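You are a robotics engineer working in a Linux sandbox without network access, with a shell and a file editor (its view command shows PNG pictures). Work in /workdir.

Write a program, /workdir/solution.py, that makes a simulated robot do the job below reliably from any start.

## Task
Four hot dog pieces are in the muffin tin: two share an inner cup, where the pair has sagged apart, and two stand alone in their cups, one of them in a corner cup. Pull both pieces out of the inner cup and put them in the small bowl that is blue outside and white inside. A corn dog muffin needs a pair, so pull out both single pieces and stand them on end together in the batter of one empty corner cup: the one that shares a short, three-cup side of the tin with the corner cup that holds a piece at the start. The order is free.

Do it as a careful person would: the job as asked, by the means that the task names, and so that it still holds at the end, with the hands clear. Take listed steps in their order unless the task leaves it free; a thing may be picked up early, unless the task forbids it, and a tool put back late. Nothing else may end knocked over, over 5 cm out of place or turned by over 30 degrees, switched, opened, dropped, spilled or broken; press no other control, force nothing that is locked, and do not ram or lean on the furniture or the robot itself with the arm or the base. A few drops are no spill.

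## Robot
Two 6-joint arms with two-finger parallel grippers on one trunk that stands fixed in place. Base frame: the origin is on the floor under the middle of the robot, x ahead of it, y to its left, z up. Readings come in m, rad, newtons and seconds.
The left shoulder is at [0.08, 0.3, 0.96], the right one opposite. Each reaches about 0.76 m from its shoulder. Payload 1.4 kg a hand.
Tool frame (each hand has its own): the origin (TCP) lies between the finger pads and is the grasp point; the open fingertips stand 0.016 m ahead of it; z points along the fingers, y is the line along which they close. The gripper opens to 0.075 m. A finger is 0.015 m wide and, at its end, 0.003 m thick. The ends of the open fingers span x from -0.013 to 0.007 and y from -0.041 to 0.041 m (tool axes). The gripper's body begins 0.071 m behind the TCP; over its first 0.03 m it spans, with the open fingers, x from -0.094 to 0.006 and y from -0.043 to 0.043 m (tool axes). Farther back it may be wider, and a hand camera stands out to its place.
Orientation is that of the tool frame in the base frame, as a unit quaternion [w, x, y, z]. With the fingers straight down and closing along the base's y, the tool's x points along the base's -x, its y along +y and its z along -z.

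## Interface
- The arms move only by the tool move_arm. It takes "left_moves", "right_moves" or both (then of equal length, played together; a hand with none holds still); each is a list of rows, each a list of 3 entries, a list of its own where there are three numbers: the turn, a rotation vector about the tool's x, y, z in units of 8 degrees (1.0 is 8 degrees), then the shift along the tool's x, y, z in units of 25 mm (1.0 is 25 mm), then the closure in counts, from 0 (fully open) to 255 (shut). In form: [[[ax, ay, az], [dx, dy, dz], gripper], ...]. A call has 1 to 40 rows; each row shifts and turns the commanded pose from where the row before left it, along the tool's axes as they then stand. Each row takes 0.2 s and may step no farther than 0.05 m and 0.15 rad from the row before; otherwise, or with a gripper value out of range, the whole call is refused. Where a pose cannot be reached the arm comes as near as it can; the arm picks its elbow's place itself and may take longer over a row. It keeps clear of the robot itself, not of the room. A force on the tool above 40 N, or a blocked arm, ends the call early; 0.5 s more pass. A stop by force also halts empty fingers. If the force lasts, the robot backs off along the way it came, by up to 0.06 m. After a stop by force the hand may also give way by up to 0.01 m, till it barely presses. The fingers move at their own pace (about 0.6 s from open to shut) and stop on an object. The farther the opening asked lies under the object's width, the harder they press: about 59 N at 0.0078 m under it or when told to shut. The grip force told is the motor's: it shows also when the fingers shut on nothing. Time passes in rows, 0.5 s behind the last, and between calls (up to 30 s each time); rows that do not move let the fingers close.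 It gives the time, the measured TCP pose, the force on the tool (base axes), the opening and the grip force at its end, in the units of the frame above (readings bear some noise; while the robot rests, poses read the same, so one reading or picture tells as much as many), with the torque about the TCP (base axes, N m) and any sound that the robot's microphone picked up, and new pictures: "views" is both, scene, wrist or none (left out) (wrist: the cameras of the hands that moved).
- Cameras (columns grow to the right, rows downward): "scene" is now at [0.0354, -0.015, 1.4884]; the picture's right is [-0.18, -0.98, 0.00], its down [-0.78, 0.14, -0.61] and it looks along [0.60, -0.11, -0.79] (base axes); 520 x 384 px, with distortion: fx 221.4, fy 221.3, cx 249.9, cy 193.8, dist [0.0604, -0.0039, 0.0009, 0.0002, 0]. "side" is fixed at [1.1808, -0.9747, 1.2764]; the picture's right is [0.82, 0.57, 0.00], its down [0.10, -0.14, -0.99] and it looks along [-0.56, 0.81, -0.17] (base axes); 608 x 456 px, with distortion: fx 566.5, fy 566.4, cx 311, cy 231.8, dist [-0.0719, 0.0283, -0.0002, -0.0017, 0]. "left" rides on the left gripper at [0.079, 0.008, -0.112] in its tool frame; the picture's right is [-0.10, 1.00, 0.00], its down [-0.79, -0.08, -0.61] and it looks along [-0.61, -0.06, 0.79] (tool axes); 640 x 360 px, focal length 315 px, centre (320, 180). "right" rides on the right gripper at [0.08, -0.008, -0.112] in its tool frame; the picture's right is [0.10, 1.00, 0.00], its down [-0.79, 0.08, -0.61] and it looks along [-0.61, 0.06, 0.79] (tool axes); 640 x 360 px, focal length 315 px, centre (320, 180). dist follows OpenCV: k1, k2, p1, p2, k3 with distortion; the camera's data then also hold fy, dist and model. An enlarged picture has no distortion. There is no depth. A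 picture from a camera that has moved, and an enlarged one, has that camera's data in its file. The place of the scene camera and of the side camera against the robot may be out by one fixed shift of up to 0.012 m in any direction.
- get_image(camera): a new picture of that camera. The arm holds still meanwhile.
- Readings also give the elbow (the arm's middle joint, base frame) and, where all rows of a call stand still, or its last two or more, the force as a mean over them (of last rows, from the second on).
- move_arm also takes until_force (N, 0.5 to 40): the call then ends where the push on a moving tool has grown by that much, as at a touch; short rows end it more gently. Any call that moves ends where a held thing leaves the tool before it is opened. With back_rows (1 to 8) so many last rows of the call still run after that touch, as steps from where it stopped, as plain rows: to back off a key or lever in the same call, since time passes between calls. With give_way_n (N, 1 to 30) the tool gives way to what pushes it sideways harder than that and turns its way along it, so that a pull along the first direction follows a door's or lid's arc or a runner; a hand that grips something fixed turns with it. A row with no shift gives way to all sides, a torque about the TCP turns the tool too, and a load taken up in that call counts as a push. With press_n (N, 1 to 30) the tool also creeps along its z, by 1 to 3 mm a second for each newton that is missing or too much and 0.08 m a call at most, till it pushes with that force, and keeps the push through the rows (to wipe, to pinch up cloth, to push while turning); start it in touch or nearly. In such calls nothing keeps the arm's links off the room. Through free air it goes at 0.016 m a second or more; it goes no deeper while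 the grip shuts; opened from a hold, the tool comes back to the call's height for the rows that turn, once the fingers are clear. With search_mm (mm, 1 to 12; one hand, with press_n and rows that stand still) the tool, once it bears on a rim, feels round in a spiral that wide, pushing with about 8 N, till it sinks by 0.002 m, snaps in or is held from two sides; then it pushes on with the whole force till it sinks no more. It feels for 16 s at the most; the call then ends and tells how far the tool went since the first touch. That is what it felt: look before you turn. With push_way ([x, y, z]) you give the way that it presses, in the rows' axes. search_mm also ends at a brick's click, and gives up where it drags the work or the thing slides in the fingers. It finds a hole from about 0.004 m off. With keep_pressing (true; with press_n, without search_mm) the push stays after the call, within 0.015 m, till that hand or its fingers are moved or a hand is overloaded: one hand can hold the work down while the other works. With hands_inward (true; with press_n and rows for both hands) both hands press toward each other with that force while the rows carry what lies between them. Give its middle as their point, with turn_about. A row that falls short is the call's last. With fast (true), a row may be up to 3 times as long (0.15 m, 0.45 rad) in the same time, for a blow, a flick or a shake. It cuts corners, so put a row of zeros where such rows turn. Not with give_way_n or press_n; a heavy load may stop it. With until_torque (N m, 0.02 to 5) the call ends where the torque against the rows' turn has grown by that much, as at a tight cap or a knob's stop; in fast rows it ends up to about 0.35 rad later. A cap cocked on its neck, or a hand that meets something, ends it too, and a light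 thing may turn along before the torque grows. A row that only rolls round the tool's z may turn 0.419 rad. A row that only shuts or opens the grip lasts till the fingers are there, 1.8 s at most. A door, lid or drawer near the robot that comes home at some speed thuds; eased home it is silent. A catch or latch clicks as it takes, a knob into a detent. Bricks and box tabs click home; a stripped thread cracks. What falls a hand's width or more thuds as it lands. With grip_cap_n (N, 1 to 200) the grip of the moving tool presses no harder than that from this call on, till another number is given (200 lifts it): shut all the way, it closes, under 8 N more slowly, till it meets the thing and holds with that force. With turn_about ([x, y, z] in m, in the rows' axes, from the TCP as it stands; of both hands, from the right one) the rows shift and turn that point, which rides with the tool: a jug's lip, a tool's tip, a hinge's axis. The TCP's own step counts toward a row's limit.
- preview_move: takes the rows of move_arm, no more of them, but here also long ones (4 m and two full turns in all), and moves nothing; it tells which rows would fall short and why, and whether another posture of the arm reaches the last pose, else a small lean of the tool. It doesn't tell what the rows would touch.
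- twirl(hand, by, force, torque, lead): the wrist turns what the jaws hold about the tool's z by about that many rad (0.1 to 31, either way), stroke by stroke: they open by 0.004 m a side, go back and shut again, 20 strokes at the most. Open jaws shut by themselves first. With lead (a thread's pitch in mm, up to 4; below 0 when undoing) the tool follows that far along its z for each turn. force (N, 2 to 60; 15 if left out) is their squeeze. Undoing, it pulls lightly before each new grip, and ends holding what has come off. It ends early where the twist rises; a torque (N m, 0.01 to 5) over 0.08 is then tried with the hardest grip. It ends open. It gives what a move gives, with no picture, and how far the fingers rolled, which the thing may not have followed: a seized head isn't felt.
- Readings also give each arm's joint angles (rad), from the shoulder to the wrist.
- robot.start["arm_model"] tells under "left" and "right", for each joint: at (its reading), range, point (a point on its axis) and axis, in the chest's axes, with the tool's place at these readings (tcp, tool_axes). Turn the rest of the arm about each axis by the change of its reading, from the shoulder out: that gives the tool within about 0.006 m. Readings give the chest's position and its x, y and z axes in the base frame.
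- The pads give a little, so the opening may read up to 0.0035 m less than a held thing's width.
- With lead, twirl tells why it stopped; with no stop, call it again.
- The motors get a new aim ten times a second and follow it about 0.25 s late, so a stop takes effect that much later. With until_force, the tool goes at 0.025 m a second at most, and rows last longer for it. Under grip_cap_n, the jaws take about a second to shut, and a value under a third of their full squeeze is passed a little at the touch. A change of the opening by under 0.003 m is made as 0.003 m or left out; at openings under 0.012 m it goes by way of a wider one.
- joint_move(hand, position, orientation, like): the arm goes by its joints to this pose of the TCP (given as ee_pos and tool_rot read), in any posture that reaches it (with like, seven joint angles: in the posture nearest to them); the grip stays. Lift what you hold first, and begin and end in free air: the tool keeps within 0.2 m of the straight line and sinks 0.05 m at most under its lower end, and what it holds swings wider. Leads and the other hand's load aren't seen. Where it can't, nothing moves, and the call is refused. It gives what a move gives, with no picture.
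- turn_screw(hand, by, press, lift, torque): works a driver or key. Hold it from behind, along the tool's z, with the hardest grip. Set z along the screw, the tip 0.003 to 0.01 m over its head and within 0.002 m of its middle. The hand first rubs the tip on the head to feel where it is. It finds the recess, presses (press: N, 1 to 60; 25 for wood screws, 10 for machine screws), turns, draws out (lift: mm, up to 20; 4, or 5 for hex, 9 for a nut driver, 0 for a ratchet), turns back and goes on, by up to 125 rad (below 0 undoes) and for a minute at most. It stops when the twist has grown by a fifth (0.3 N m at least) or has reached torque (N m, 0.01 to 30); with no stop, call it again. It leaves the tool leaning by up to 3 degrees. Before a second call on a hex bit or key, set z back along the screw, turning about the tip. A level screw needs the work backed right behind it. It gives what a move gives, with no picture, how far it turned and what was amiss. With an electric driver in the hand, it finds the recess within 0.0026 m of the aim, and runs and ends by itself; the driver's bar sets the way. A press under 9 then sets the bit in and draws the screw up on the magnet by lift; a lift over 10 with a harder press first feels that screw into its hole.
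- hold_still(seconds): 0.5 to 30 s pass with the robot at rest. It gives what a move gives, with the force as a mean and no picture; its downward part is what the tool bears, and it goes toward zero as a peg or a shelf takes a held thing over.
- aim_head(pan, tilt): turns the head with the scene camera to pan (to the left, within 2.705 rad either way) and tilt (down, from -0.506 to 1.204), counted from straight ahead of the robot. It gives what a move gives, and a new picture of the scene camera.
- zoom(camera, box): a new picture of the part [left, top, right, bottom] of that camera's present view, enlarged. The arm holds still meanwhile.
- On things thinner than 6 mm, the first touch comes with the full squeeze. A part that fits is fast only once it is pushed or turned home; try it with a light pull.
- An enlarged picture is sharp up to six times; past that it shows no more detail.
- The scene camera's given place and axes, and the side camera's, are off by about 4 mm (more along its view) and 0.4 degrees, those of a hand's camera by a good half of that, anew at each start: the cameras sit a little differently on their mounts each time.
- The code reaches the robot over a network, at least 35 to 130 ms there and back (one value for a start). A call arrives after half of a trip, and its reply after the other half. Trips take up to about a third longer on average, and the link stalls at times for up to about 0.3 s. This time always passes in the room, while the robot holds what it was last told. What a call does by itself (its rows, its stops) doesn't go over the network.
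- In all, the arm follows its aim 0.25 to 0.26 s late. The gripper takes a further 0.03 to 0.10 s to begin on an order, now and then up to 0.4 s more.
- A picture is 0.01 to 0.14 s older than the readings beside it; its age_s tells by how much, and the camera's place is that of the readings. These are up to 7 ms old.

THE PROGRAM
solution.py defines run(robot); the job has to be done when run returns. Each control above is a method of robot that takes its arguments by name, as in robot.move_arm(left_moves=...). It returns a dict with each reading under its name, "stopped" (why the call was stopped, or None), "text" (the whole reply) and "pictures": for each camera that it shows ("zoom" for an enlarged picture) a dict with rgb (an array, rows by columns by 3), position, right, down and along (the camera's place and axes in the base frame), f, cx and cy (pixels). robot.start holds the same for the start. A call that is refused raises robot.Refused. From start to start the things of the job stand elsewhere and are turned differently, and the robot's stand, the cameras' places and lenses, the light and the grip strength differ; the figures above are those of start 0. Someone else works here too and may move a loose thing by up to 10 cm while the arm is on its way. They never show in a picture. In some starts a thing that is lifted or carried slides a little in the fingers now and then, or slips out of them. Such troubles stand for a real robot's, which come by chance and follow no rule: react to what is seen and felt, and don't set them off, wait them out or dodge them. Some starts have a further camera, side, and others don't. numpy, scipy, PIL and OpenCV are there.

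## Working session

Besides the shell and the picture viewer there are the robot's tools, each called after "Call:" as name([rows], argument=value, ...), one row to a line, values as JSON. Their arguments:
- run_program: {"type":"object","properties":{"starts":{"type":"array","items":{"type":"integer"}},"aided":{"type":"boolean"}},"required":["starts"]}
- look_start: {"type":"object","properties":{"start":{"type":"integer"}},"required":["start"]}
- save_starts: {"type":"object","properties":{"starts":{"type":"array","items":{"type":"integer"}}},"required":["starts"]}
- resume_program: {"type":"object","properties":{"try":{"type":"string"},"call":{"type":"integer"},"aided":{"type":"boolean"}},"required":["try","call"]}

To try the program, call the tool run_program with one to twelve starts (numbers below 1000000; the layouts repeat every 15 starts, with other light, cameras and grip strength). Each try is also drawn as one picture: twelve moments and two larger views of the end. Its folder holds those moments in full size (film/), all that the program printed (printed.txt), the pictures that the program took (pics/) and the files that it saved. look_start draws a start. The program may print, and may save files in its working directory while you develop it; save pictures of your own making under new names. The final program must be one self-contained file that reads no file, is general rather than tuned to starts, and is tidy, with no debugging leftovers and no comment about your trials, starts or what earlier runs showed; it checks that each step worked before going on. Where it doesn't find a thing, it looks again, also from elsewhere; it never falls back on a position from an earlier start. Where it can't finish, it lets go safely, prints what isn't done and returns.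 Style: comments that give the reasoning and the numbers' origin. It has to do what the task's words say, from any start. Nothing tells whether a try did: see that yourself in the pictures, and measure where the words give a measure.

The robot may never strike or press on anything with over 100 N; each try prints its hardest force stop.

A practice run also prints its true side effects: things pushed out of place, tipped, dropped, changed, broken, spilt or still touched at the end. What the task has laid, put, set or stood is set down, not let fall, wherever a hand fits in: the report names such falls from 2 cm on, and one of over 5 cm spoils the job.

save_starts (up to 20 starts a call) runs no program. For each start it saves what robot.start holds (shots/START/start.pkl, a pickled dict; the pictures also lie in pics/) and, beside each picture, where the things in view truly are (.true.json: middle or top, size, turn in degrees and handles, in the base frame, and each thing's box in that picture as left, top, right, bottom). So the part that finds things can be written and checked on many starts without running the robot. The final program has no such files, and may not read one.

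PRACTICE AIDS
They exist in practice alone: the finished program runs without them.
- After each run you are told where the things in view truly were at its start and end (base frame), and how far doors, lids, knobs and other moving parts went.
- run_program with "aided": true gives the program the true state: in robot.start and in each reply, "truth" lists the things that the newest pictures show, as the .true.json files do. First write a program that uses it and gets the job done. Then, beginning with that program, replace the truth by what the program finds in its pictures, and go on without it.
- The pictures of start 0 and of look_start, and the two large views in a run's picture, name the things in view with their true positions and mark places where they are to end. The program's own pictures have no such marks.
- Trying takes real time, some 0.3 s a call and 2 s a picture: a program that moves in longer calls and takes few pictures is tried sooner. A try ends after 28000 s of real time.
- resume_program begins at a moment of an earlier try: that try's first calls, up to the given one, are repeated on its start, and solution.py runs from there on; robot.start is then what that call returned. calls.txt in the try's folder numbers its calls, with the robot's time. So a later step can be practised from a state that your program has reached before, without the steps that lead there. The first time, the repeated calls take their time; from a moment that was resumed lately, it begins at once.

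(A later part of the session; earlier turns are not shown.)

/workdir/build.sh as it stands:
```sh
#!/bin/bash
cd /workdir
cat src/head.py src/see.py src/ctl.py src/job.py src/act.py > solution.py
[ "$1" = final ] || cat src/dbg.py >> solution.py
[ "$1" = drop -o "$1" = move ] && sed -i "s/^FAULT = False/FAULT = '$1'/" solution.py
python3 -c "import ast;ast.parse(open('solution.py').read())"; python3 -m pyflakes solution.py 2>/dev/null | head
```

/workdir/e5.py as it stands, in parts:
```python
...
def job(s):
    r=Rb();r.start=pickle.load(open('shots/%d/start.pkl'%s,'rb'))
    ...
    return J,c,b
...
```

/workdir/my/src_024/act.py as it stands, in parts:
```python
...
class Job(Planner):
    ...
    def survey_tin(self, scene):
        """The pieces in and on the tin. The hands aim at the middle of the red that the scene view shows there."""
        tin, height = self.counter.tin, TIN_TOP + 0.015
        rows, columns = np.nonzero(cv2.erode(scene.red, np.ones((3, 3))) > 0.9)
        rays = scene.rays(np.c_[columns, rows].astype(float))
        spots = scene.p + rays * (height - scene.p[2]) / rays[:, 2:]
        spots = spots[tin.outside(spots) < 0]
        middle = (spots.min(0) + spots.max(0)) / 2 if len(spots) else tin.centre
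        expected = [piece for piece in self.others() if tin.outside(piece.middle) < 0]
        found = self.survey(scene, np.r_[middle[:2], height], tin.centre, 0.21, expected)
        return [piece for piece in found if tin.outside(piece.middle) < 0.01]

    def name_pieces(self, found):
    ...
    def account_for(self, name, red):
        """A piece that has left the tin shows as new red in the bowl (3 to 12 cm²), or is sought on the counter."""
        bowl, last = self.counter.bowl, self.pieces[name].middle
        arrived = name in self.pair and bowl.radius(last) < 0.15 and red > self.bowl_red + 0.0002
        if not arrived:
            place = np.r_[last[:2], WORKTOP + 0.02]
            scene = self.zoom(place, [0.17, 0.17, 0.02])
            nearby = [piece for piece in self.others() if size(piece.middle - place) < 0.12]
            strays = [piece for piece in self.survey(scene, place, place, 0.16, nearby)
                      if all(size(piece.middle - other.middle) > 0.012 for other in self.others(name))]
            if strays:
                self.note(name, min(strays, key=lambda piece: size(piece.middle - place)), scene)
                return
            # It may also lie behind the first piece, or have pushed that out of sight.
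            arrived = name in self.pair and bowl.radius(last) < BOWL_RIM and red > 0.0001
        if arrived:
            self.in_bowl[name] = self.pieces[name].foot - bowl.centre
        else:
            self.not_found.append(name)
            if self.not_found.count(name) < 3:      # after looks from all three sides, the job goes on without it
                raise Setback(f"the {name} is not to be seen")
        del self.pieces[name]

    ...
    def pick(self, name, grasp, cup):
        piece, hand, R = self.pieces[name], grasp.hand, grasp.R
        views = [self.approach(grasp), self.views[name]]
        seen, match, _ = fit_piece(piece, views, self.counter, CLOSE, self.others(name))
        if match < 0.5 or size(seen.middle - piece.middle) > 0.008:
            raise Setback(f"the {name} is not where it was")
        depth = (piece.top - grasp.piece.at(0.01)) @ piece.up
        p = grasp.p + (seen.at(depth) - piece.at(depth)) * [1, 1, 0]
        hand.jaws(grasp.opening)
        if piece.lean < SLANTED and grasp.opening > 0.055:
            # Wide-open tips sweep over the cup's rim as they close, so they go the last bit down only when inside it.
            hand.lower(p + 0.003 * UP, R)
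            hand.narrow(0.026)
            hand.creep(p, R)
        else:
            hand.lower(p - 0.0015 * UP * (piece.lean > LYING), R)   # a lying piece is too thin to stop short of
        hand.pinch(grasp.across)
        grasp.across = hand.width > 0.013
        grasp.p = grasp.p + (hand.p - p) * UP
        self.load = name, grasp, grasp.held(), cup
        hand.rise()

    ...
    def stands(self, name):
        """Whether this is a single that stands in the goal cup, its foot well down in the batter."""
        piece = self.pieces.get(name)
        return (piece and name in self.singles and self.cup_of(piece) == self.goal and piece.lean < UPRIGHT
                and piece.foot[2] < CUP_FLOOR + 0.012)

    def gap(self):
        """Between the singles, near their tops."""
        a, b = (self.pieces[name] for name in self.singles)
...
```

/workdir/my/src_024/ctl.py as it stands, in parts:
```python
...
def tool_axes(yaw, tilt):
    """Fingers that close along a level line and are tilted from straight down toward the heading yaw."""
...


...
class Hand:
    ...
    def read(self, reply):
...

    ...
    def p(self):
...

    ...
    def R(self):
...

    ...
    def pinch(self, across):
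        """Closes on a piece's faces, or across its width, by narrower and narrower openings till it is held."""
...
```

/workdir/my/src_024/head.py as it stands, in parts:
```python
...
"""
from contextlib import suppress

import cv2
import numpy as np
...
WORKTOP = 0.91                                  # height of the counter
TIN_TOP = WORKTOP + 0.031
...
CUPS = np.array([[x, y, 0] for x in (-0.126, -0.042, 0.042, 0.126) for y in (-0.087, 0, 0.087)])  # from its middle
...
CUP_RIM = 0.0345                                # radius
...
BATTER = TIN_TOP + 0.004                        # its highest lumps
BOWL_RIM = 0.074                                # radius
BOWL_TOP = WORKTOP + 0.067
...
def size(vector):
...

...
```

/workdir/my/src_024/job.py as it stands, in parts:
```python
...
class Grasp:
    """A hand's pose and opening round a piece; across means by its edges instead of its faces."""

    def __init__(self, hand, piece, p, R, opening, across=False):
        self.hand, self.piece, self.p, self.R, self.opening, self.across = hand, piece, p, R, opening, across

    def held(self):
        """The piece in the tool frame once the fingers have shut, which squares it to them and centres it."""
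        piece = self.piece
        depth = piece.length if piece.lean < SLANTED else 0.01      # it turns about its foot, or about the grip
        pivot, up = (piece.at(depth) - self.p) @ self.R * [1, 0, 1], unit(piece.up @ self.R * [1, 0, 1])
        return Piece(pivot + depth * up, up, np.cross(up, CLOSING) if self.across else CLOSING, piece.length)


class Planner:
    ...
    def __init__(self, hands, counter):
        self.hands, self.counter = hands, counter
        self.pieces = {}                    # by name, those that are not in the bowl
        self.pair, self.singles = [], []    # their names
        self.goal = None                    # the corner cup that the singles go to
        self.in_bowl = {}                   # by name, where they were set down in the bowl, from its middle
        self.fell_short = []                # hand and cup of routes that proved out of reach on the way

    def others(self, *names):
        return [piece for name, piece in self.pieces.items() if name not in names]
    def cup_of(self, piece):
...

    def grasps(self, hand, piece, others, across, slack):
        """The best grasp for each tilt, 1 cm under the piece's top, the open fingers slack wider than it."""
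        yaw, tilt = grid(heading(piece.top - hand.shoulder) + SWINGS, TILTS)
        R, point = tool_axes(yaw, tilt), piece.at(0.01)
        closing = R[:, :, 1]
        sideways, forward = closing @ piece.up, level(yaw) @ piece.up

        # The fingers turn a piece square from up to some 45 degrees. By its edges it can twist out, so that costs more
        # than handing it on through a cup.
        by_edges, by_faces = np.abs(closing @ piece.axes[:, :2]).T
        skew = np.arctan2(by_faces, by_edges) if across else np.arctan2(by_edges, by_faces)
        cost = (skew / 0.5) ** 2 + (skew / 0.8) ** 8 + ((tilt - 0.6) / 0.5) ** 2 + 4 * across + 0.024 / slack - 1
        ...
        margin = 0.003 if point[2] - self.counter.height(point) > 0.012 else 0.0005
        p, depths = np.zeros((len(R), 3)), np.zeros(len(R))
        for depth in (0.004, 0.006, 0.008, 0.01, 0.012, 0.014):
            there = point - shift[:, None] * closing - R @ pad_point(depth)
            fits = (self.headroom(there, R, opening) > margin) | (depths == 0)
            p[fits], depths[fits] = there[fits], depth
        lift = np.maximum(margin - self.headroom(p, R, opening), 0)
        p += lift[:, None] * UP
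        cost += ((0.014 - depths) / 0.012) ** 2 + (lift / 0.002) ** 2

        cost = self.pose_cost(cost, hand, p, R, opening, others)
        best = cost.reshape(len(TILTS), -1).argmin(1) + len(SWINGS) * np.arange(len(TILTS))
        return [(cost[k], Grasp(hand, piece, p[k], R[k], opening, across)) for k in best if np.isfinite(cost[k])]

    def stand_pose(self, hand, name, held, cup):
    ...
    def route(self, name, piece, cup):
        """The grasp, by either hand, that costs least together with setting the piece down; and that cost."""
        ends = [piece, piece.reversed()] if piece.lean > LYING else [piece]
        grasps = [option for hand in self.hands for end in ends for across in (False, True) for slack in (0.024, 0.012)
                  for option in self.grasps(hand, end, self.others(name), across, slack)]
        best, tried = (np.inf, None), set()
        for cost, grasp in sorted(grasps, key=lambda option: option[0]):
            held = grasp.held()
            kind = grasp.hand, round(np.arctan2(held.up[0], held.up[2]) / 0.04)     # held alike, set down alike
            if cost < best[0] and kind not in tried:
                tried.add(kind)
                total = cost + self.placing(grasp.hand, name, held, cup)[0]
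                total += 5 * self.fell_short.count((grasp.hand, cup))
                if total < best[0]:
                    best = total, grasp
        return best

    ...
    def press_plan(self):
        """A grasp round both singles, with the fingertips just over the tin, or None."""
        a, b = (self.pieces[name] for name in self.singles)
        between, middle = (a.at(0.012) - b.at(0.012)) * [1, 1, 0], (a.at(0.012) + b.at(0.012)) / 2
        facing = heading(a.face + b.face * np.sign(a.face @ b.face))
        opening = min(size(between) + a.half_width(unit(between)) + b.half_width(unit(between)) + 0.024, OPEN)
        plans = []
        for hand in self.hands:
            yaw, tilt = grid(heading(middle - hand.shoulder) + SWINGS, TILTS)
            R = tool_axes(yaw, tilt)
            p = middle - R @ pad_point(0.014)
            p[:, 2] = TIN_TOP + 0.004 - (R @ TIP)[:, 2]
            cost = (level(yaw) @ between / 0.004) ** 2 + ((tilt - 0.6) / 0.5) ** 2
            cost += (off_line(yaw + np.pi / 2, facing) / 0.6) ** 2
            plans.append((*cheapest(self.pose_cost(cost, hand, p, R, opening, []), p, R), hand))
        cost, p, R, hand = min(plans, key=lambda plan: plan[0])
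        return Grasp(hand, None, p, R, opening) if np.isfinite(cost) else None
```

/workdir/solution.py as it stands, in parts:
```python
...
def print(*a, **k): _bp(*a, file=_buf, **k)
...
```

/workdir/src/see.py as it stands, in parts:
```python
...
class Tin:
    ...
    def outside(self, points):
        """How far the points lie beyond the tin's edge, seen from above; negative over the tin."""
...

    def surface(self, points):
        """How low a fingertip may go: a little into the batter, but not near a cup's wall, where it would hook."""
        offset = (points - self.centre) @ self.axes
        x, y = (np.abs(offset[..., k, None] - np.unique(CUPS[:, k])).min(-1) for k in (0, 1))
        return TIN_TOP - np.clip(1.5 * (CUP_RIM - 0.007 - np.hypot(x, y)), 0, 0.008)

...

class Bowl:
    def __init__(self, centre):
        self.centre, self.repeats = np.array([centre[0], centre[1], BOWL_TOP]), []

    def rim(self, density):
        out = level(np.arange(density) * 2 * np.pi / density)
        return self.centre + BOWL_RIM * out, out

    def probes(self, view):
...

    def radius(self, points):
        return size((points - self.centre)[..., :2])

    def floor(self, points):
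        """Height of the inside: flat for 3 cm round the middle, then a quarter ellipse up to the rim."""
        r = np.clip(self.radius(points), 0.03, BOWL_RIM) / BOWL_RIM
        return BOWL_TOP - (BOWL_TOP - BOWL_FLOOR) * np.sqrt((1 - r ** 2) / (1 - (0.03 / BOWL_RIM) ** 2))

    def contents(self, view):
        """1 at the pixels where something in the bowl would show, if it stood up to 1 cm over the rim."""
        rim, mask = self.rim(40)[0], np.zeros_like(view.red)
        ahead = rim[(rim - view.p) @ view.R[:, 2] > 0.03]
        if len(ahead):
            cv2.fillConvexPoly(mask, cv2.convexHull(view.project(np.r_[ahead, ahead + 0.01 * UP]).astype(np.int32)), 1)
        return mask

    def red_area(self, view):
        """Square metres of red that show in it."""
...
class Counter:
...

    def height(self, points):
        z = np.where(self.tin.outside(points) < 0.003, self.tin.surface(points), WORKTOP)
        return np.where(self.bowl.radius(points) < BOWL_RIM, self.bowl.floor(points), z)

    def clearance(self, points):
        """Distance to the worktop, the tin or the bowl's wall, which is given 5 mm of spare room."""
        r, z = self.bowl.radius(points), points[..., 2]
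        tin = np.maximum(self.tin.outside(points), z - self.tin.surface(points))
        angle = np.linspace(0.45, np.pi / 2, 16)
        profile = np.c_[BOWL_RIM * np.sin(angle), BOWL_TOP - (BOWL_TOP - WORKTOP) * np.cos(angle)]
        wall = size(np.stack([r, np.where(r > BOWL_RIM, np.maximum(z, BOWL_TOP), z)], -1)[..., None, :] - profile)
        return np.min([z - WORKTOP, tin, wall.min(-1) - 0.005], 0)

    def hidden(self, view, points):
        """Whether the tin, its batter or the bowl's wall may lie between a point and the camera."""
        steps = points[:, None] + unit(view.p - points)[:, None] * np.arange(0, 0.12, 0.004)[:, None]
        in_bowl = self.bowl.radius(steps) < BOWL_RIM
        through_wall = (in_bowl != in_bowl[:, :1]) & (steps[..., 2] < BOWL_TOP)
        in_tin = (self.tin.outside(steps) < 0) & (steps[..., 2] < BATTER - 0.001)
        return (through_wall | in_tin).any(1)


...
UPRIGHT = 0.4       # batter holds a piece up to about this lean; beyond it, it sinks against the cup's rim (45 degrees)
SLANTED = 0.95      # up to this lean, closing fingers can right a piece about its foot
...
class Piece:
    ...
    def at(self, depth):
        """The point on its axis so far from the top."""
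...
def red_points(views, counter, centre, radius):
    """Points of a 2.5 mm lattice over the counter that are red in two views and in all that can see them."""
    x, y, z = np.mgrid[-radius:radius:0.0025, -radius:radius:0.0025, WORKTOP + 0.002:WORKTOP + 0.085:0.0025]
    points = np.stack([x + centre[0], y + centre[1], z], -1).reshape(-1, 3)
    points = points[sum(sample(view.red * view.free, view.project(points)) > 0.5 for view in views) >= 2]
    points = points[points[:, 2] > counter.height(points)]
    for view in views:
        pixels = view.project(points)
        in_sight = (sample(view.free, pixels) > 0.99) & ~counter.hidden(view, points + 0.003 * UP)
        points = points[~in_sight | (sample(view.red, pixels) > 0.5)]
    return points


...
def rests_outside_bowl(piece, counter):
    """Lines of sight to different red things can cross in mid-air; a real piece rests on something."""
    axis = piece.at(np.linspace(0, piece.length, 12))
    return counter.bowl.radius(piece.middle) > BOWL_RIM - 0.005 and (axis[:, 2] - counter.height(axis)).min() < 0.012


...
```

View /workdir/my/o.png

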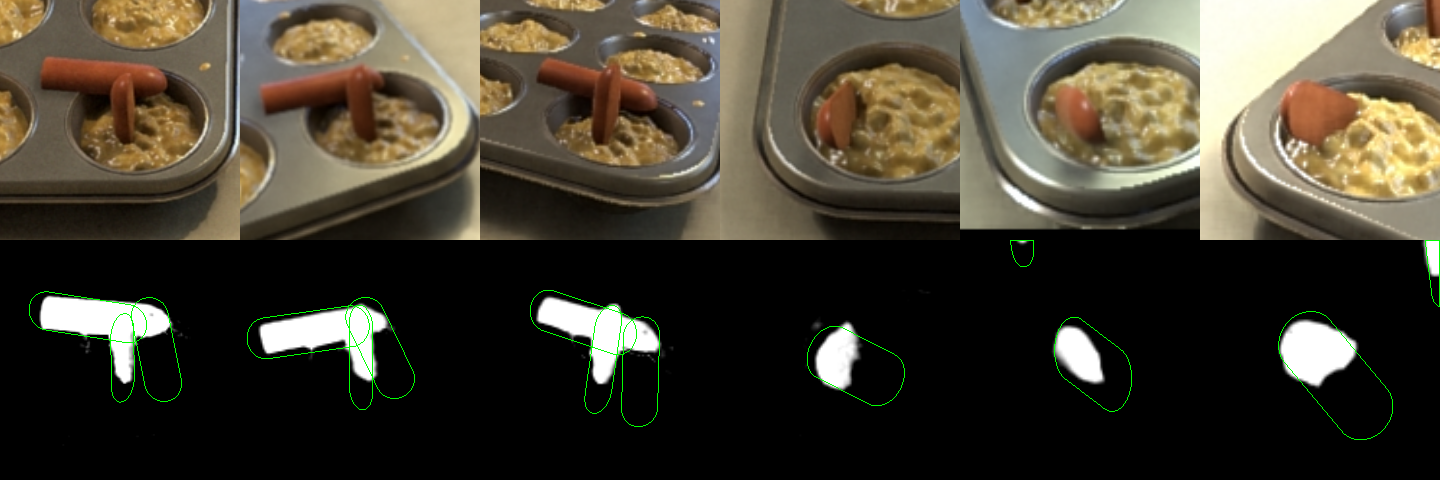

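```bash
cd /workdir && export OMP_NUM_THREADS=1; python3 - <<'EOF'
def sub(path, pairs):
    s=open(path).read()
    for old,new in pairs:
        assert s.count(old)==1,(path,old,s.count(old))
        s=s.replace(old,new)
    open(path,'w').write(s)
s=open('src/see.py').read()
old=s[s.index("    def surface(self, points):"):s.index("class Bowl:")]
sub('src/see.py',[(old,'''    def radius(self, points):
        """From the middle of the nearest cup."""
        offset = (points - self.centre) @ self.axes
        return np.hypot(*(np.abs(offset[..., k, None] - np.unique(CUPS[:, k])).min(-1) for k in (0, 1)))

    def surface(self, points, dip):
        """The sheet, and a level that lies up to dip lower in the cups, but not near their walls."""
        return TIN_TOP - np.clip(1.5 * (CUP_RIM - 0.007 - self.radius(points)), 0, dip)

    def in_metal(self, points):
        """How far balls of 4 mm round the points reach into the sheet or a cup's wall, which slopes by 1 in 4."""
        depth = TIN_TOP - points[:, 2]
        inside = np.minimum(depth, self.radius(points) - CUP_RIM + depth / 4) + 0.004
        return np.maximum(inside, 0) * (self.outside(points) < 0)


'''),
('''    def height(self, points):
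        z = np.where(self.tin.outside(points) < 0.003, self.tin.surface(points), WORKTOP)
''','''    def height(self, points, dip=FINGER_DIP):
        z = np.where(self.tin.outside(points) < 0.003, self.tin.surface(points, dip), WORKTOP)
'''),
("z - self.tin.surface(points))","z - self.tin.surface(points, FINGER_DIP))"),
("        in_tin = (self.tin.outside(steps) < 0) & (steps[..., 2] < BATTER - 0.001)\n",
 "        top = np.where(self.tin.radius(steps) < CUP_RIM - 0.005, BATTER, TIN_TOP)\n        in_tin = (self.tin.outside(steps) < 0) & (steps[..., 2] < top - 0.001)\n"),
("points = points[points[:, 2] > counter.height(points)]","points = points[points[:, 2] > counter.height(points, BATTER_DIP)]"),
('''    return counter.bowl.radius(piece.middle) > BOWL_RIM - 0.005 and (axis[:, 2] - counter.height(axis)).min() < 0.012
''','''    gap = (axis[:, 2] - counter.height(axis, BATTER_DIP)).min()
    return gap < 0.012 and counter.bowl.radius(piece.middle) > BOWL_RIM - 0.005
'''),
])
sub('src/head.py',[("BOWL_RIM = 0.074 ","""BATTER_DIP = 0.008                              # its hollows, under the tin's top
FINGER_DIP = 0.015                              # fingertips may go this far under that top, half way to the floor
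BOWL_RIM = 0.074 """)])
sub('src/job.py',[
('''    """A hand's pose and opening round a piece; across means by its edges instead of its faces."""

    def __init__(self, hand, piece, p, R, opening, across=False):
        self.hand, self.piece, self.p, self.R, self.opening, self.across = hand, piece, p, R, opening, across
''','''    """A hand's pose and opening round a piece, so far from its top; across means by its edges instead of its faces."""

    def __init__(self, hand, p, R, opening, piece=None, from_top=0, across=False):
        self.hand, self.p, self.R, self.opening = hand, p, R, opening
        self.piece, self.from_top, self.across = piece, from_top, across

    def resembles(self, other):
        return self.hand is other.hand and size(self.p - other.p) < 0.008 and self.R[:, 2] @ other.R[:, 2] > 0.96
'''),
("        depth = piece.length if piece.lean < SLANTED else 0.01      # it turns about its foot, or about the grip",
 "        depth = piece.length if piece.lean < SLANTED else self.from_top     # it turns about its foot or the grip"),
("        self.fell_short = []                # hand and cup of routes that proved out of reach on the way\n",
 "        self.fell_short = []                # hand and cup of routes that proved out of reach on the way\n        self.made = []                      # name and grasp of each closing; one that is called for again has failed\n"),
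('''    def grasps(self, hand, piece, others, across, slack):
        """The best grasp for each tilt, 1 cm under the piece's top, the open fingers slack wider than it."""
''','''    def grasps(self, hand, piece, from_top, across, slack, others):
        """The best grasp for each tilt, with the open fingers slack wider than the piece."""
'''),
("R, point = tool_axes(yaw, tilt), piece.at(0.01)","R, point = tool_axes(yaw, tilt), piece.at(from_top)"),
("        cost += ((0.014 - depths) / 0.012) ** 2 + (lift / 0.002) ** 2\n",
 "        cost += ((0.014 - depths) / (0.012 if piece.lean < SLANTED else 0.006)) ** 2 + (lift / 0.002) ** 2\n"),
('''        return [(cost[k], Grasp(hand, piece, p[k], R[k], opening, across)) for k in best if np.isfinite(cost[k])]
''','''        return [(cost[k], Grasp(hand, p[k], R[k], opening, piece, from_top, across))
                for k in best if np.isfinite(cost[k])]
'''),
('''        grasps = [option for hand in self.hands for end in ends for across in (False, True) for slack in (0.024, 0.012)
                  for option in self.grasps(hand, end, self.others(name), across, slack)]
''','''        # Near its top is best for standing it. The top of a fallen piece rests on the rim, where fingers can't go deep.
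        from_top = [0.01, 0.022] if piece.lean > SLANTED else [0.01]
        grasps = [(cost + 3 * sum(name == whose and grasp.resembles(old) for whose, old in self.made), grasp)
                  for way in product(self.hands, ends, from_top, (False, True), (0.024, 0.012))
                  for cost, grasp in self.grasps(*way, self.others(name))]
'''),
("kind = grasp.hand, round(np.arctan2(held.up[0], held.up[2]) / 0.04)     # held alike, set down alike\n            if cost < best[0] and kind not in tried:",
 "kind = grasp.hand, grasp.from_top, round(np.arctan2(held.up[0], held.up[2]) / 0.04)\n            if cost < best[0] and kind not in tried:    # what is held alike is set down alike"),
("return Grasp(hand, None, p, R, opening) if","return Grasp(hand, p, R, opening) if"),
])
sub('src/head.py',[("from contextlib import suppress\n","from contextlib import suppress\nfrom itertools import product\n")])
sub('src/act.py',[
("grasp.piece.at(0.01)) @ piece.up","grasp.piece.at(grasp.from_top)) @ piece.up"),
("        hand.pinch(grasp.across)\n","        self.made.append((name, grasp))\n        hand.pinch(grasp.across)\n"),
("        return [piece for piece in found if tin.outside(piece.middle) < 0.01]\n",
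 "        return [piece for piece in found if tin.outside(piece.middle) < 0.01][:len(self.pieces) or None]\n"),
('''        arrived = name in self.pair and bowl.radius(last) < 0.15 and red > self.bowl_red + 0.0002
''','''        on_its_way = name in self.pair and self.made and self.made[-1][0] == name
        arrived = on_its_way and bowl.radius(last) < 0.15 and red > self.bowl_red + 0.0002
'''),
("            arrived = name in self.pair and bowl.radius(last) < BOWL_RIM and red > 0.0001\n",
 "            arrived = on_its_way and bowl.radius(last) < BOWL_RIM and red > 0.0001\n"),
('''        """Whether this is a single that stands in the goal cup, its foot well down in the batter."""
        piece = self.pieces.get(name)
        return (piece and name in self.singles and self.cup_of(piece) == self.goal and piece.lean < UPRIGHT
''','''        """Whether this is a single that stands in the goal cup, its foot well down in the batter.

        Once the two are pressed together they prop each other, and their merged outlines read up to 7 degrees too much.
        """
        piece, most = self.pieces.get(name), UPRIGHT + 0.12 * (self.presses > 0)
        return (piece and name in self.singles and self.cup_of(piece) == self.goal and piece.lean < most
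'''),
])
EOF
awk 'length>120{print FILENAME": "FNR}' src/{head,see,ctl,job,act}.py; ./build.sh; cat e5.py; python3 e7.py runs/024_start118/sv07.pkl C 0.06 | cut -c1-200
```

```text
src/see.py: 413
exec(''.join(open('src/%s.py'%n).read() for n in('head','see','ctl','job')))
import pickle,json,glob,time,sys
np.set_printoptions(suppress=True,precision=3,linewidth=200)
class Rb: pass
def job(s):
    r=Rb();r.start=pickle.load(open('shots/%d/start.pkl'%s,'rb'))
    T=[o for f in glob.glob('shots/%d/pics/*.true.json'%s) for o in (lambda j:j if isinstance(j,list) else j['things'])(json.load(open(f)))]
    c=np.array([o for o in T if o['name']=='muffin tin'][0]['centre']);b=[o for o in T if o['name']=='cereal bowl'][0]['centre'];c[2]=0
    J=Planner([Hand(r,'left'),Hand(r,'right')],Counter(Tin(c,0),Bowl(b)));J.goal=0;J.singles=['C','D'];J.pair=['A','B']
    for n,t,u,f,L in(('A',(-.039,.005,.9715),(-.1,-.12,1),97,.058),('B',(-.0487,-.0418,.9595),(-.22,-.63,.74),93,.05),('C',(-.115,.1015,.9655),(-.03,.07,1),82,.055),('D',(-.034,.104,.9733),(-.11,.13,1),72,.063)):
        J.pieces[n]=Piece(c+t,np.array(u,float),level(np.radians(f)),L)
    return J,c,b
def ang(R): return '%4.0f/%2.0f'%(np.degrees(heading(R[:,1]))-90,np.degrees(np.arccos(-R[2,2]))) if R is not None else '   -   '
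def play(J,c,n,out):
    for k in range(4):
        t0=time.time();g,cup=J.plan(n)
        if g is None: out.append('%s NONE'%n);return False
        held=g.held();cost,p,R=J.placing(g.hand,n,held,cup)
        pl=held.displaced(R,p)
        out.append('%s %s%s o%.0f %s>%s %s c%.1f l%.0f %.1fs'%(n,g.hand.side[0],'X'*g.across,g.opening*1e3,ang(g.R),cup,ang(R),cost,np.degrees(pl.lean),time.time()-t0))
        if cup is None: J.in_bowl[n]=pl.foot-J.counter.bowl.centre;del J.pieces[n];return True
        J.pieces[n]=pl
        if cup==0 and n in 'CD' and pl.lean<UPRIGHT: return True
def one(s):
    J,c,b=job(s);out=[]
    for n in 'ABCD': play(J,c,n,out)
    g=J.press_plan() if len(J.pieces)==2 else None
    return '%d %s %s\n    '%(s,c[:2],b[:2])+'\n    '.join(out)+'\n    press '+(g.hand.side[0]+ang(g.R) if g else 'NONE')
if __name__=='__main__':
    from multiprocessing import Pool
    with Pool(4) as P:
        for o in P.imap(one,[int(a) for a in sys.argv[1:]] or range(15)): print(o)
mid[-102  -67  946] lean 89>-98 f156 L63
mid[-121  -80  938] lean 1>-21 f74 L56
mid[-111  -95  927] lean 49>4 f27 L55
{'A': (array([-204., -300.,  923.]), 28.0, 90), 'B': (array([-186., -296.,  923.]), -161.0, 90), 'C': (array([-126.,  -79.,  941.]), -3.0, 6), 'D': (array([-100.,  -69.,  946.]), -6.0, 90)}
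```

```bash
cd /workdir && export OMP_NUM_THREADS=1; sed -i 's|"""Neighbouring pixels err alike, so each counts for 0.4; uncovered red may be another.s, and counts less."""|"""Neighbouring pixels err alike, so each counts for 0.4; red left over may be a neighbour and less."""|' src/see.py; python3 - <<'EOF'
s=open('src/see.py').read()
s=s.replace('''            """Neighbouring pixels err alike, so each counts for 0.4; red left over may be a neighbour and less."""
''','''            """Nearby pixels err alike, so each counts 0.4. Red left over counts less at first: it may be another's."""
''')
open('src/see.py','w').write(s)
EOF
awk 'length>120{print FILENAME": "FNR}' src/{head,see,ctl,job,act}.py; sed -i 's/Pool(4)/Pool(2)/' e5.py; python3 e5.py > my/plan_new.txt; sed "s#src/%s.py#my/src_024/%s.py#" e5.py > e5old.py; python3 e5old.py > my/plan_old.txt; diff <(sed 's/ [0-9.]*s$//' my/plan_old.txt) <(sed 's/ [0-9.]*s$//' my/plan_new.txt); head -20 my/plan_new.txt
```

```text
5c5
<     B r o34   11/58>None   13/50 c0.9 l8
---
>     B r o34   18/55>None   -2/50 c0.8 l5
55c55
<     B l o75   -7/48>0   -5/36 c0.0 l0
---
>     B l o75   -7/48>0    2/36 c0.0 l0
63,64c63,64
<     B l o75  -10/45>0  -17/37 c0.1 l0
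<     B r o34   -6/43>None   -8/50 c0.2 l8
---
>     B l o75  -10/45>0  -10/37 c0.0 l0
>     B r o34   -6/40>None   -8/50 c0.1 l10
72c72
<     B r o34    5/45>None  -24/50 c0.3 l5
---
>     B r o34   13/43>None   -9/50 c0.2 l8
0 [0.735 0.15 ] [0.604, -0.172]
    A l o43   -5/52>0   -1/47 c0.0 l0 5.6s
    A r o34   11/58>None  -32/60 c0.5 l3 1.5s
    B l o75  -10/50>0   -8/41 c0.0 l0 5.6s
    B r o34   18/55>None   -2/50 c0.8 l5 1.5s
    C l o39   -5/45>0   -1/43 c0.0 l0 1.0s
    D l o42  -12/52>0   -1/45 c0.1 l0 0.8s
    press l  -1/45
1 [0.598 0.15 ] [0.518, -0.202]
    A l o43    6/38>None  -48/55 c0.9 l24 1.5s
    B l o75   -6/35>0    0/24 c0.0 l0 3.6s
    B r o34    4/38>None   27/50 c0.1 l13 1.2s
    C l o39   -7/35>0    0/33 c0.0 l0 0.8s
    D l o42  -20/35>0    0/27 c0.0 l0 0.8s
    press l   0/35
2 [0.72  0.133] [0.624, -0.147]
    A l o43   -7/50>0   -3/45 c0.0 l0 5.9s
    A r o34   10/52>None   45/60 c0.3 l8 1.6s
    B l o75  -11/50>0   -3/43 c0.0 l0 5.9s
    B r o34   10/52>None  -15/50 c0.6 l3 1.6s
```

```bash
cd /workdir && ./build.sh final && wc -l solution.py && grep -nEi "truth|pickle|open\(|trial|start [0-9]|debug" solution.py
```

```text
1585 solution.py
```

Call:
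run_program(starts=[1000,1001,1002,1003,1004,1005,1006,1007,1008,1009,1010,1011])

```text
start 1000: the program ran to its end; ended at 377 s after 234 calls; force stops 0; side effects: none; picture: runs/025_start1000/film.png
truly, at the start (base frame, m): hot dog piece middle [0.634, -0.047, 0.943], turned 8.0 degrees; cereal bowl middle [0.536, -0.358, 0.944], turned -176.0 degrees; hot dog piece middle [0.624, -0.083, 0.942], turned 174.0 degrees; hot dog piece middle [0.553, 0.043, 0.941], turned 0.0 degrees; near row first muffin cup top [0.544, -0.143, 0.912], turned 0.0 degrees; hot dog piece middle [0.637, 0.045, 0.945], turned -14.0 degrees; muffin tin middle [0.67, -0.056, 0.925], turned 0.0 degrees
truly, at the end (base frame, m): hot dog piece middle [0.546, -0.349, 0.947], turned -32.0 degrees; cereal bowl middle [0.536, -0.358, 0.944], turned -176.0 degrees; hot dog piece middle [0.526, -0.349, 0.942], turned -145.0 degrees; hot dog piece middle [0.539, -0.143, 0.941], turned 3.0 degrees; near row first muffin cup top [0.544, -0.143, 0.912], turned 0.0 degrees; hot dog piece middle [0.543, -0.155, 0.945], turned 4.0 degrees
Done.

start 1001: the program ran to its end; ended at 453 s after 261 calls; force stops 0; side effects: none; picture: runs/025_start1001/film.png
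truly, at the start (base frame, m): hot dog piece middle [0.634, 0.157, 0.943], turned 8.0 degrees; cereal bowl middle [0.599, -0.207, 0.944], turned -166.0 degrees; hot dog piece middle [0.624, 0.121, 0.942], turned 174.0 degrees; hot dog piece middle [0.553, 0.247, 0.941], turned 0.0 degrees; near row first muffin cup top [0.544, 0.061, 0.912], turned 0.0 degrees; hot dog piece middle [0.637, 0.249, 0.945], turned -14.0 degrees; muffin tin middle [0.67, 0.148, 0.925], turned 0.0 degrees
truly, at the end (base frame, m): hot dog piece middle [0.606, -0.209, 0.947], turned 54.0 degrees; cereal bowl middle [0.599, -0.207, 0.944], turned -166.0 degrees; hot dog piece middle [0.606, -0.195, 0.942], turned 152.0 degrees; hot dog piece middle [0.541, 0.062, 0.94], turned -3.0 degrees; near row first muffin cup top [0.544, 0.061, 0.912], turned 0.0 degrees; hot dog piece middle [0.541, 0.048, 0.946], turned -4.0 degrees
Done.

start 1002: the program ran to its end; ended at 316 s after 190 calls; force stops 0; side effects: none; picture: runs/025_start1002/film.png
truly, at the start (base frame, m): hot dog piece middle [0.634, -0.088, 0.943], turned 8.0 degrees; cereal bowl middle [0.627, -0.399, 0.944], turned 121.0 degrees; hot dog piece middle [0.624, -0.124, 0.942], turned 174.0 degrees; hot dog piece middle [0.553, 0.002, 0.941], turned 0.0 degrees; near row first muffin cup top [0.544, -0.184, 0.912], turned 0.0 degrees; hot dog piece middle [0.637, 0.004, 0.945], turned -14.0 degrees; muffin tin middle [0.67, -0.097, 0.925], turned 0.0 degrees
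truly, at the end (base frame, m): hot dog piece middle [0.632, -0.414, 0.947], turned 29.0 degrees; cereal bowl middle [0.627, -0.399, 0.944], turned 121.0 degrees; hot dog piece middle [0.618, -0.387, 0.942], turned -177.0 degrees; hot dog piece middle [0.539, -0.184, 0.941], turned -2.0 degrees; near row first muffin cup top [0.544, -0.184, 0.912], turned 0.0 degrees; hot dog piece middle [0.542, -0.197, 0.946], turned -2.0 degrees
Done.

start 1003: the program ran to its end; ended at 454 s after 283 calls; force stops 0; side effects: none; picture: runs/025_start1003/film.png
truly, at the start (base frame, m): hot dog piece middle [0.637, 0.159, 0.943], turned 8.0 degrees; cereal bowl middle [0.538, -0.195, 0.944], turned 176.0 degrees; hot dog piece middle [0.627, 0.123, 0.942], turned 174.0 degrees; hot dog piece middle [0.556, 0.249, 0.941], turned 0.0 degrees; near row first muffin cup top [0.547, 0.063, 0.912], turned 0.0 degrees; hot dog piece middle [0.64, 0.251, 0.945], turned -14.0 degrees; muffin tin middle [0.673, 0.15, 0.925], turned 0.0 degrees
truly, at the end (base frame, m): hot dog piece middle [0.55, -0.204, 0.947], turned 43.0 degrees; cereal bowl middle [0.538, -0.195, 0.944], turned 176.0 degrees; hot dog piece middle [0.527, -0.185, 0.942], turned -139.0 degrees; hot dog piece middle [0.546, 0.063, 0.94], turned -3.0 degrees; near row first muffin cup top [0.547, 0.063, 0.912], turned 0.0 degrees; hot dog piece middle [0.546, 0.049, 0.945], turned -4.0 degrees
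Done.

start 1004: the program ran to its end; ended at 367 s after 217 calls; force stops 0; side effects: none; picture: runs/025_start1004/film.png
truly, at the start (base frame, m): hot dog piece middle [0.586, 0.109, 0.943], turned 8.0 degrees; cereal bowl middle [0.616, -0.196, 0.944], turned -3.0 degrees; hot dog piece middle [0.576, 0.073, 0.942], turned 174.0 degrees; hot dog piece middle [0.505, 0.199, 0.941], turned 0.0 degrees; near row first muffin cup top [0.496, 0.013, 0.912], turned 0.0 degrees; hot dog piece middle [0.589, 0.201, 0.945], turned -14.0 degrees; muffin tin middle [0.622, 0.1, 0.925], turned 0.0 degrees
truly, at the end (base frame, m): hot dog piece middle [0.619, -0.182, 0.947], turned -34.0 degrees; cereal bowl middle [0.616, -0.196, 0.944], turned -3.0 degrees; hot dog piece middle [0.614, -0.213, 0.942], turned 155.0 degrees; hot dog piece middle [0.487, 0.019, 0.941], turned 4.0 degrees; near row first muffin cup top [0.496, 0.013, 0.912], turned 0.0 degrees; hot dog piece middle [0.487, 0.006, 0.944], turned 2.0 degrees
Done.

start 1005: the program ran to its end; ended at 436 s after 263 calls; force stops 0; side effects: none; picture: runs/025_start1005/film.png
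truly, at the start (base frame, m): hot dog piece middle [0.699, 0.159, 0.943], turned 8.0 degrees; cereal bowl middle [0.604, -0.172, 0.944], turned -117.0 degrees; hot dog piece middle [0.689, 0.123, 0.942], turned 174.0 degrees; hot dog piece middle [0.618, 0.249, 0.941], turned 0.0 degrees; near row first muffin cup top [0.609, 0.063, 0.912], turned 0.0 degrees; hot dog piece middle [0.702, 0.251, 0.945], turned -14.0 degrees; muffin tin middle [0.735, 0.15, 0.925], turned 0.0 degrees
truly, at the end (base frame, m): hot dog piece middle [0.607, -0.187, 0.947], turned -17.0 degrees; cereal bowl middle [0.604, -0.172, 0.944], turned -117.0 degrees; hot dog piece middle [0.621, -0.163, 0.942], turned 146.0 degrees; hot dog piece middle [0.606, 0.067, 0.94], turned 0.0 degrees; near row first muffin cup top [0.609, 0.063, 0.912], turned 0.0 degrees; hot dog piece middle [0.607, 0.054, 0.945], turned 0.0 degrees
Done.

start 1006: the program ran to its end; ended at 359 s after 224 calls; force stops 0; side effects: none; picture: runs/025_start1006/film.png
truly, at the start (base frame, m): hot dog piece middle [0.562, 0.159, 0.943], turned 8.0 degrees; cereal bowl middle [0.518, -0.202, 0.944], turned -136.0 degrees; hot dog piece middle [0.552, 0.123, 0.942], turned 174.0 degrees; hot dog piece middle [0.481, 0.249, 0.941], turned 0.0 degrees; near row first muffin cup top [0.472, 0.063, 0.912], turned 0.0 degrees; hot dog piece middle [0.565, 0.251, 0.945], turned -14.0 degrees; muffin tin middle [0.598, 0.15, 0.925], turned 0.0 degrees
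truly, at the end (base frame, m): hot dog piece middle [0.508, -0.224, 0.947], turned -48.0 degrees; cereal bowl middle [0.518, -0.202, 0.944], turned -136.0 degrees; hot dog piece middle [0.53, -0.208, 0.923], turned -146.0 degrees; hot dog piece middle [0.469, 0.069, 0.941], turned 0.0 degrees; near row first muffin cup top [0.472, 0.063, 0.912], turned 0.0 degrees; hot dog piece middle [0.471, 0.056, 0.944], turned 1.0 degrees; muffin tin middle [0.598, 0.15, 0.925], turned 0.0 degrees
Done.

start 1007: the program ran to its end; ended at 432 s after 268 calls; force stops 0; side effects: none; picture: runs/025_start1007/film.png
truly, at the start (base frame, m): hot dog piece middle [0.684, 0.142, 0.943], turned 8.0 degrees; cereal bowl middle [0.624, -0.147, 0.944], turned -143.0 degrees; hot dog piece middle [0.674, 0.106, 0.942], turned 174.0 degrees; hot dog piece middle [0.603, 0.232, 0.941], turned 0.0 degrees; near row first muffin cup top [0.594, 0.046, 0.912], turned 0.0 degrees; hot dog piece middle [0.687, 0.234, 0.945], turned -14.0 degrees; muffin tin middle [0.72, 0.133, 0.925], turned 0.0 degrees
truly, at the end (base frame, m): hot dog piece middle [0.621, -0.157, 0.947], turned -32.0 degrees; cereal bowl middle [0.624, -0.147, 0.944], turned -143.0 degrees; hot dog piece middle [0.637, -0.138, 0.942], turned 151.0 degrees; hot dog piece middle [0.593, 0.046, 0.942], turned -2.0 degrees; near row first muffin cup top [0.594, 0.046, 0.912], turned 0.0 degrees; hot dog piece middle [0.593, 0.031, 0.945], turned -11.0 degrees
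Done.

start 1008: the program ran to its end; ended at 309 s after 190 calls; force stops 0; side effects: none; picture: runs/025_start1008/film.png
truly, at the start (base frame, m): hot dog piece middle [0.588, 0.059, 0.943], turned 8.0 degrees; cereal bowl middle [0.464, -0.208, 0.944], turned -2.0 degrees; hot dog piece middle [0.578, 0.023, 0.942], turned 174.0 degrees; hot dog piece middle [0.507, 0.149, 0.941], turned 0.0 degrees; near row first muffin cup top [0.498, -0.037, 0.912], turned 0.0 degrees; hot dog piece middle [0.591, 0.151, 0.945], turned -14.0 degrees; muffin tin middle [0.624, 0.05, 0.925], turned 0.0 degrees
truly, at the end (base frame, m): hot dog piece middle [0.454, -0.22, 0.947], turned -44.0 degrees; cereal bowl middle [0.464, -0.208, 0.944], turned -2.0 degrees; hot dog piece middle [0.472, -0.198, 0.942], turned 128.0 degrees; hot dog piece middle [0.494, -0.033, 0.94], turned 2.0 degrees; near row first muffin cup top [0.498, -0.037, 0.912], turned 0.0 degrees; hot dog piece middle [0.494, -0.047, 0.949], turned -7.0 degrees
Done.

start 1009: the program ran to its end; ended at 324 s after 192 calls; force stops 0; side effects: none; picture: runs/025_start1009/film.png
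truly, at the start (base frame, m): hot dog piece middle [0.583, 0.059, 0.943], turned 8.0 degrees; cereal bowl middle [0.556, -0.256, 0.944], turned 30.0 degrees; hot dog piece middle [0.573, 0.023, 0.942], turned 174.0 degrees; hot dog piece middle [0.502, 0.149, 0.941], turned 0.0 degrees; near row first muffin cup top [0.493, -0.037, 0.912], turned 0.0 degrees; hot dog piece middle [0.586, 0.151, 0.945], turned -14.0 degrees; muffin tin middle [0.619, 0.05, 0.925], turned 0.0 degrees
truly, at the end (base frame, m): hot dog piece middle [0.553, -0.27, 0.947], turned -16.0 degrees; cereal bowl middle [0.556, -0.256, 0.944], turned 30.0 degrees; hot dog piece middle [0.562, -0.246, 0.942], turned 135.0 degrees; hot dog piece middle [0.492, -0.035, 0.94], turned -11.0 degrees; near row first muffin cup top [0.493, -0.037, 0.912], turned 0.0 degrees; hot dog piece middle [0.49, -0.048, 0.947], turned -8.0 degrees
Done.

start 1010: the program ran to its end; ended at 448 s after 273 calls; force stops 0; side effects: none; picture: runs/025_start1010/film.png
truly, at the start (base frame, m): hot dog piece middle [0.634, 0.102, 0.943], turned 8.0 degrees; cereal bowl middle [0.594, -0.211, 0.944], turned -52.0 degrees; hot dog piece middle [0.624, 0.066, 0.942], turned 174.0 degrees; hot dog piece middle [0.553, 0.192, 0.941], turned 0.0 degrees; near row first muffin cup top [0.544, 0.006, 0.912], turned 0.0 degrees; hot dog piece middle [0.637, 0.194, 0.945], turned -14.0 degrees; muffin tin middle [0.67, 0.093, 0.925], turned 0.0 degrees
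truly, at the end (base frame, m): hot dog piece middle [0.592, -0.228, 0.947], turned -15.0 degrees; cereal bowl middle [0.594, -0.211, 0.944], turned -52.0 degrees; hot dog piece middle [0.596, -0.198, 0.942], turned -177.0 degrees; hot dog piece middle [0.543, 0.01, 0.941], turned -4.0 degrees; near row first muffin cup top [0.544, 0.006, 0.912], turned 0.0 degrees; hot dog piece middle [0.54, -0.004, 0.946], turned -10.0 degrees
Done.

start 1011: the program ran to its end; ended at 377 s after 233 calls; force stops 0; side effects: none; picture: runs/025_start1011/film.png
truly, at the start (base frame, m): hot dog piece middle [0.589, 0.109, 0.943], turned 8.0 degrees; cereal bowl middle [0.655, -0.218, 0.944], turned 15.0 degrees; hot dog piece middle [0.579, 0.073, 0.942], turned 174.0 degrees; hot dog piece middle [0.508, 0.199, 0.941], turned 0.0 degrees; near row first muffin cup top [0.499, 0.013, 0.912], turned 0.0 degrees; hot dog piece middle [0.592, 0.201, 0.945], turned -14.0 degrees; muffin tin middle [0.625, 0.1, 0.925], turned 0.0 degrees
truly, at the end (base frame, m): hot dog piece middle [0.654, -0.226, 0.922], turned 95.0 degrees; cereal bowl middle [0.655, -0.218, 0.944], turned 15.0 degrees; hot dog piece middle [0.652, -0.207, 0.942], turned -151.0 degrees; hot dog piece middle [0.497, 0.017, 0.94], turned 3.0 degrees; near row first muffin cup top [0.499, 0.013, 0.912], turned 0.0 degrees; hot dog piece middle [0.497, 0.005, 0.944], turned 3.0 degrees
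Done.
```

```bash
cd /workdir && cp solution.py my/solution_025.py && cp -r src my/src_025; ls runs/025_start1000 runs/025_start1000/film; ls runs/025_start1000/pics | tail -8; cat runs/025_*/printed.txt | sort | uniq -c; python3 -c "
from PIL import Image; print(Image.open('runs/025_start1000/film.png').size)"
```

```text
runs/025_start1000:
calls.txt
film
film.png
pics
printed.txt
solution.py

runs/025_start1000/film:
00_0s.png
01_17s.png
02_50s.png
03_73s.png
04_91s.png
05_118s.png
06_139s.png
07_180s.png
08_214s.png
09_267s.png
10_314s.png
11_377s.png
262_zoom.json
262_zoom.png
263_zoom.json
263_zoom.png
265_left.json
265_left.png
269_right.json
269_right.png
     12 Done.
(1280, 1000)
```

View /workdir/runs/025_start1008/film.png

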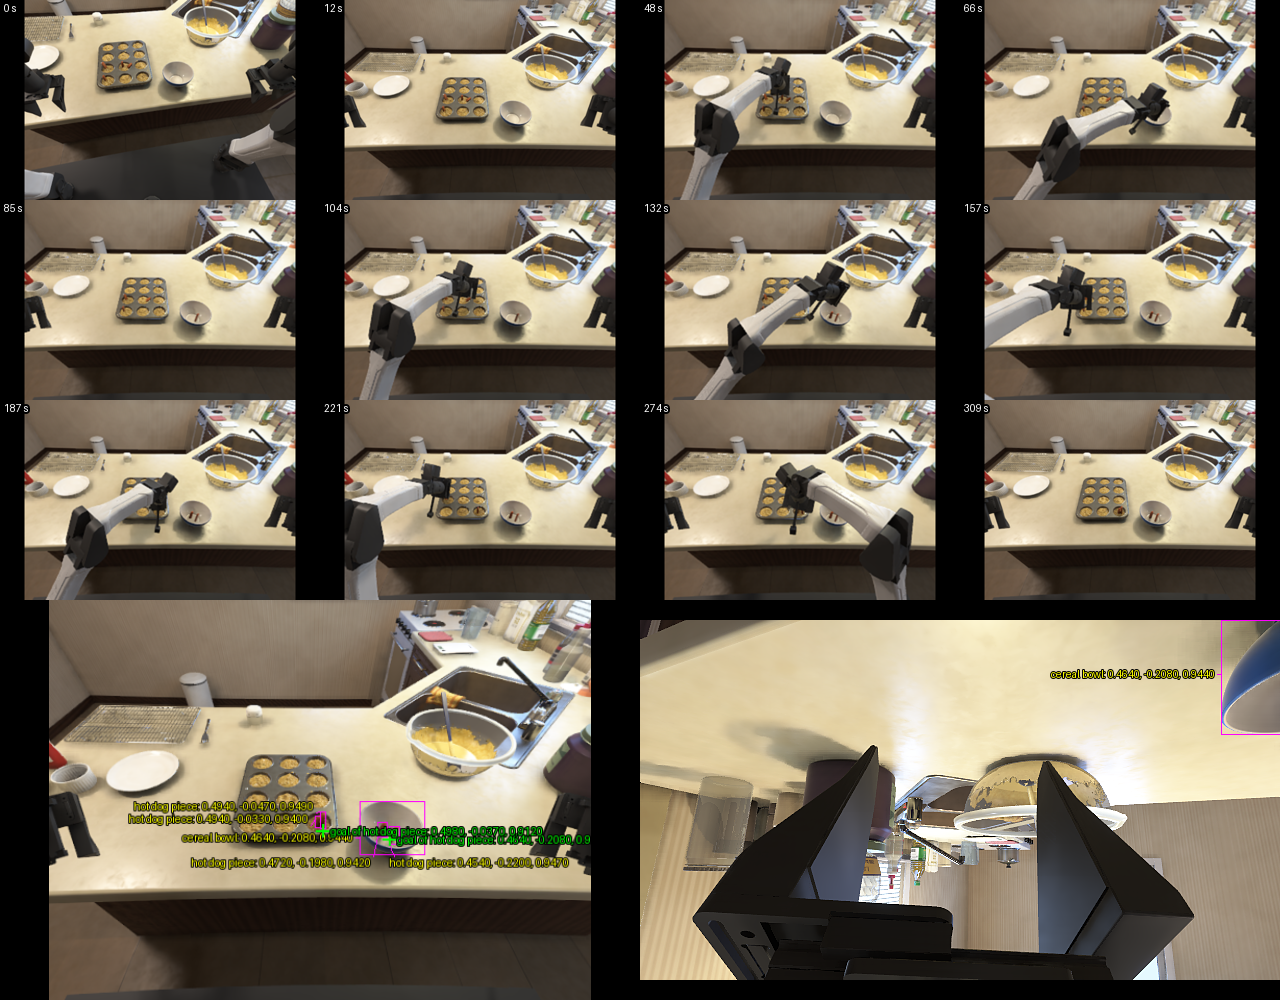

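```bash
cd /workdir && cat > endview.py <<'EOF'
# montage of the last pictures of each try: goal cup from scene / both hands, and bowl
import sys,glob,json,cv2,numpy as np
def red(im):
    r,g,b=np.moveaxis(np.log(cv2.GaussianBlur(im[...,::-1].astype(np.float32),(0,0),.7)+10),-1,0)
    x=(r-g)-.35*np.maximum(g-b,0);br=g>np.median(g)
    return ((x-np.median(x[br])>.28)&(np.exp(r-np.median(g[br]))>.36)).astype(np.uint8)
def crop(f,h,flip,n=160):
    im=cv2.imread(f);m=cv2.morphologyEx(red(im),cv2.MORPH_OPEN,np.ones((5,5)))
    k,lab,st,cen=cv2.connectedComponentsWithStats(m)
    H,W=m.shape
    c=min(range(1,k),key=lambda j:np.hypot(cen[j][0]-W/2,cen[j][1]-H/3)-(st[j,4]>150)*1e3) if k>1 else None
    x,y=cen[c] if c else (W/2,H/2)
    o=cv2.resize(cv2.getRectSubPix(im,(2*h,2*h),(float(x),float(y))),(n,n),interpolation=cv2.INTER_CUBIC)
    return o[::-1,::-1] if flip else o
cells=[]
for d in sorted(glob.glob(sys.argv[1])):
    z=sorted(glob.glob(d+'/pics/*_zoom.png'))[-2:];w=sorted(glob.glob(d+'/pics/*_left.png')+glob.glob(d+'/pics/*_right.png'))[-2:]
    b=cv2.resize(cv2.imread(z[1]),(160,160),interpolation=cv2.INTER_AREA)
    row=np.hstack([crop(z[0],70,0)]+[crop(f,50,1) for f in w]+[b]).copy()
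    cv2.putText(row,d.split('start')[1],(2,14),0,.5,(255,255,0),2);cells.append(row)
if len(cells)%2: cells.append(0*cells[0])
cv2.imwrite('my/o.png',np.vstack([np.hstack(cells[k:k+2]) for k in range(0,len(cells),2)]))
EOF
python3 endview.py 'runs/025_*'
```

```text
(no output)
```

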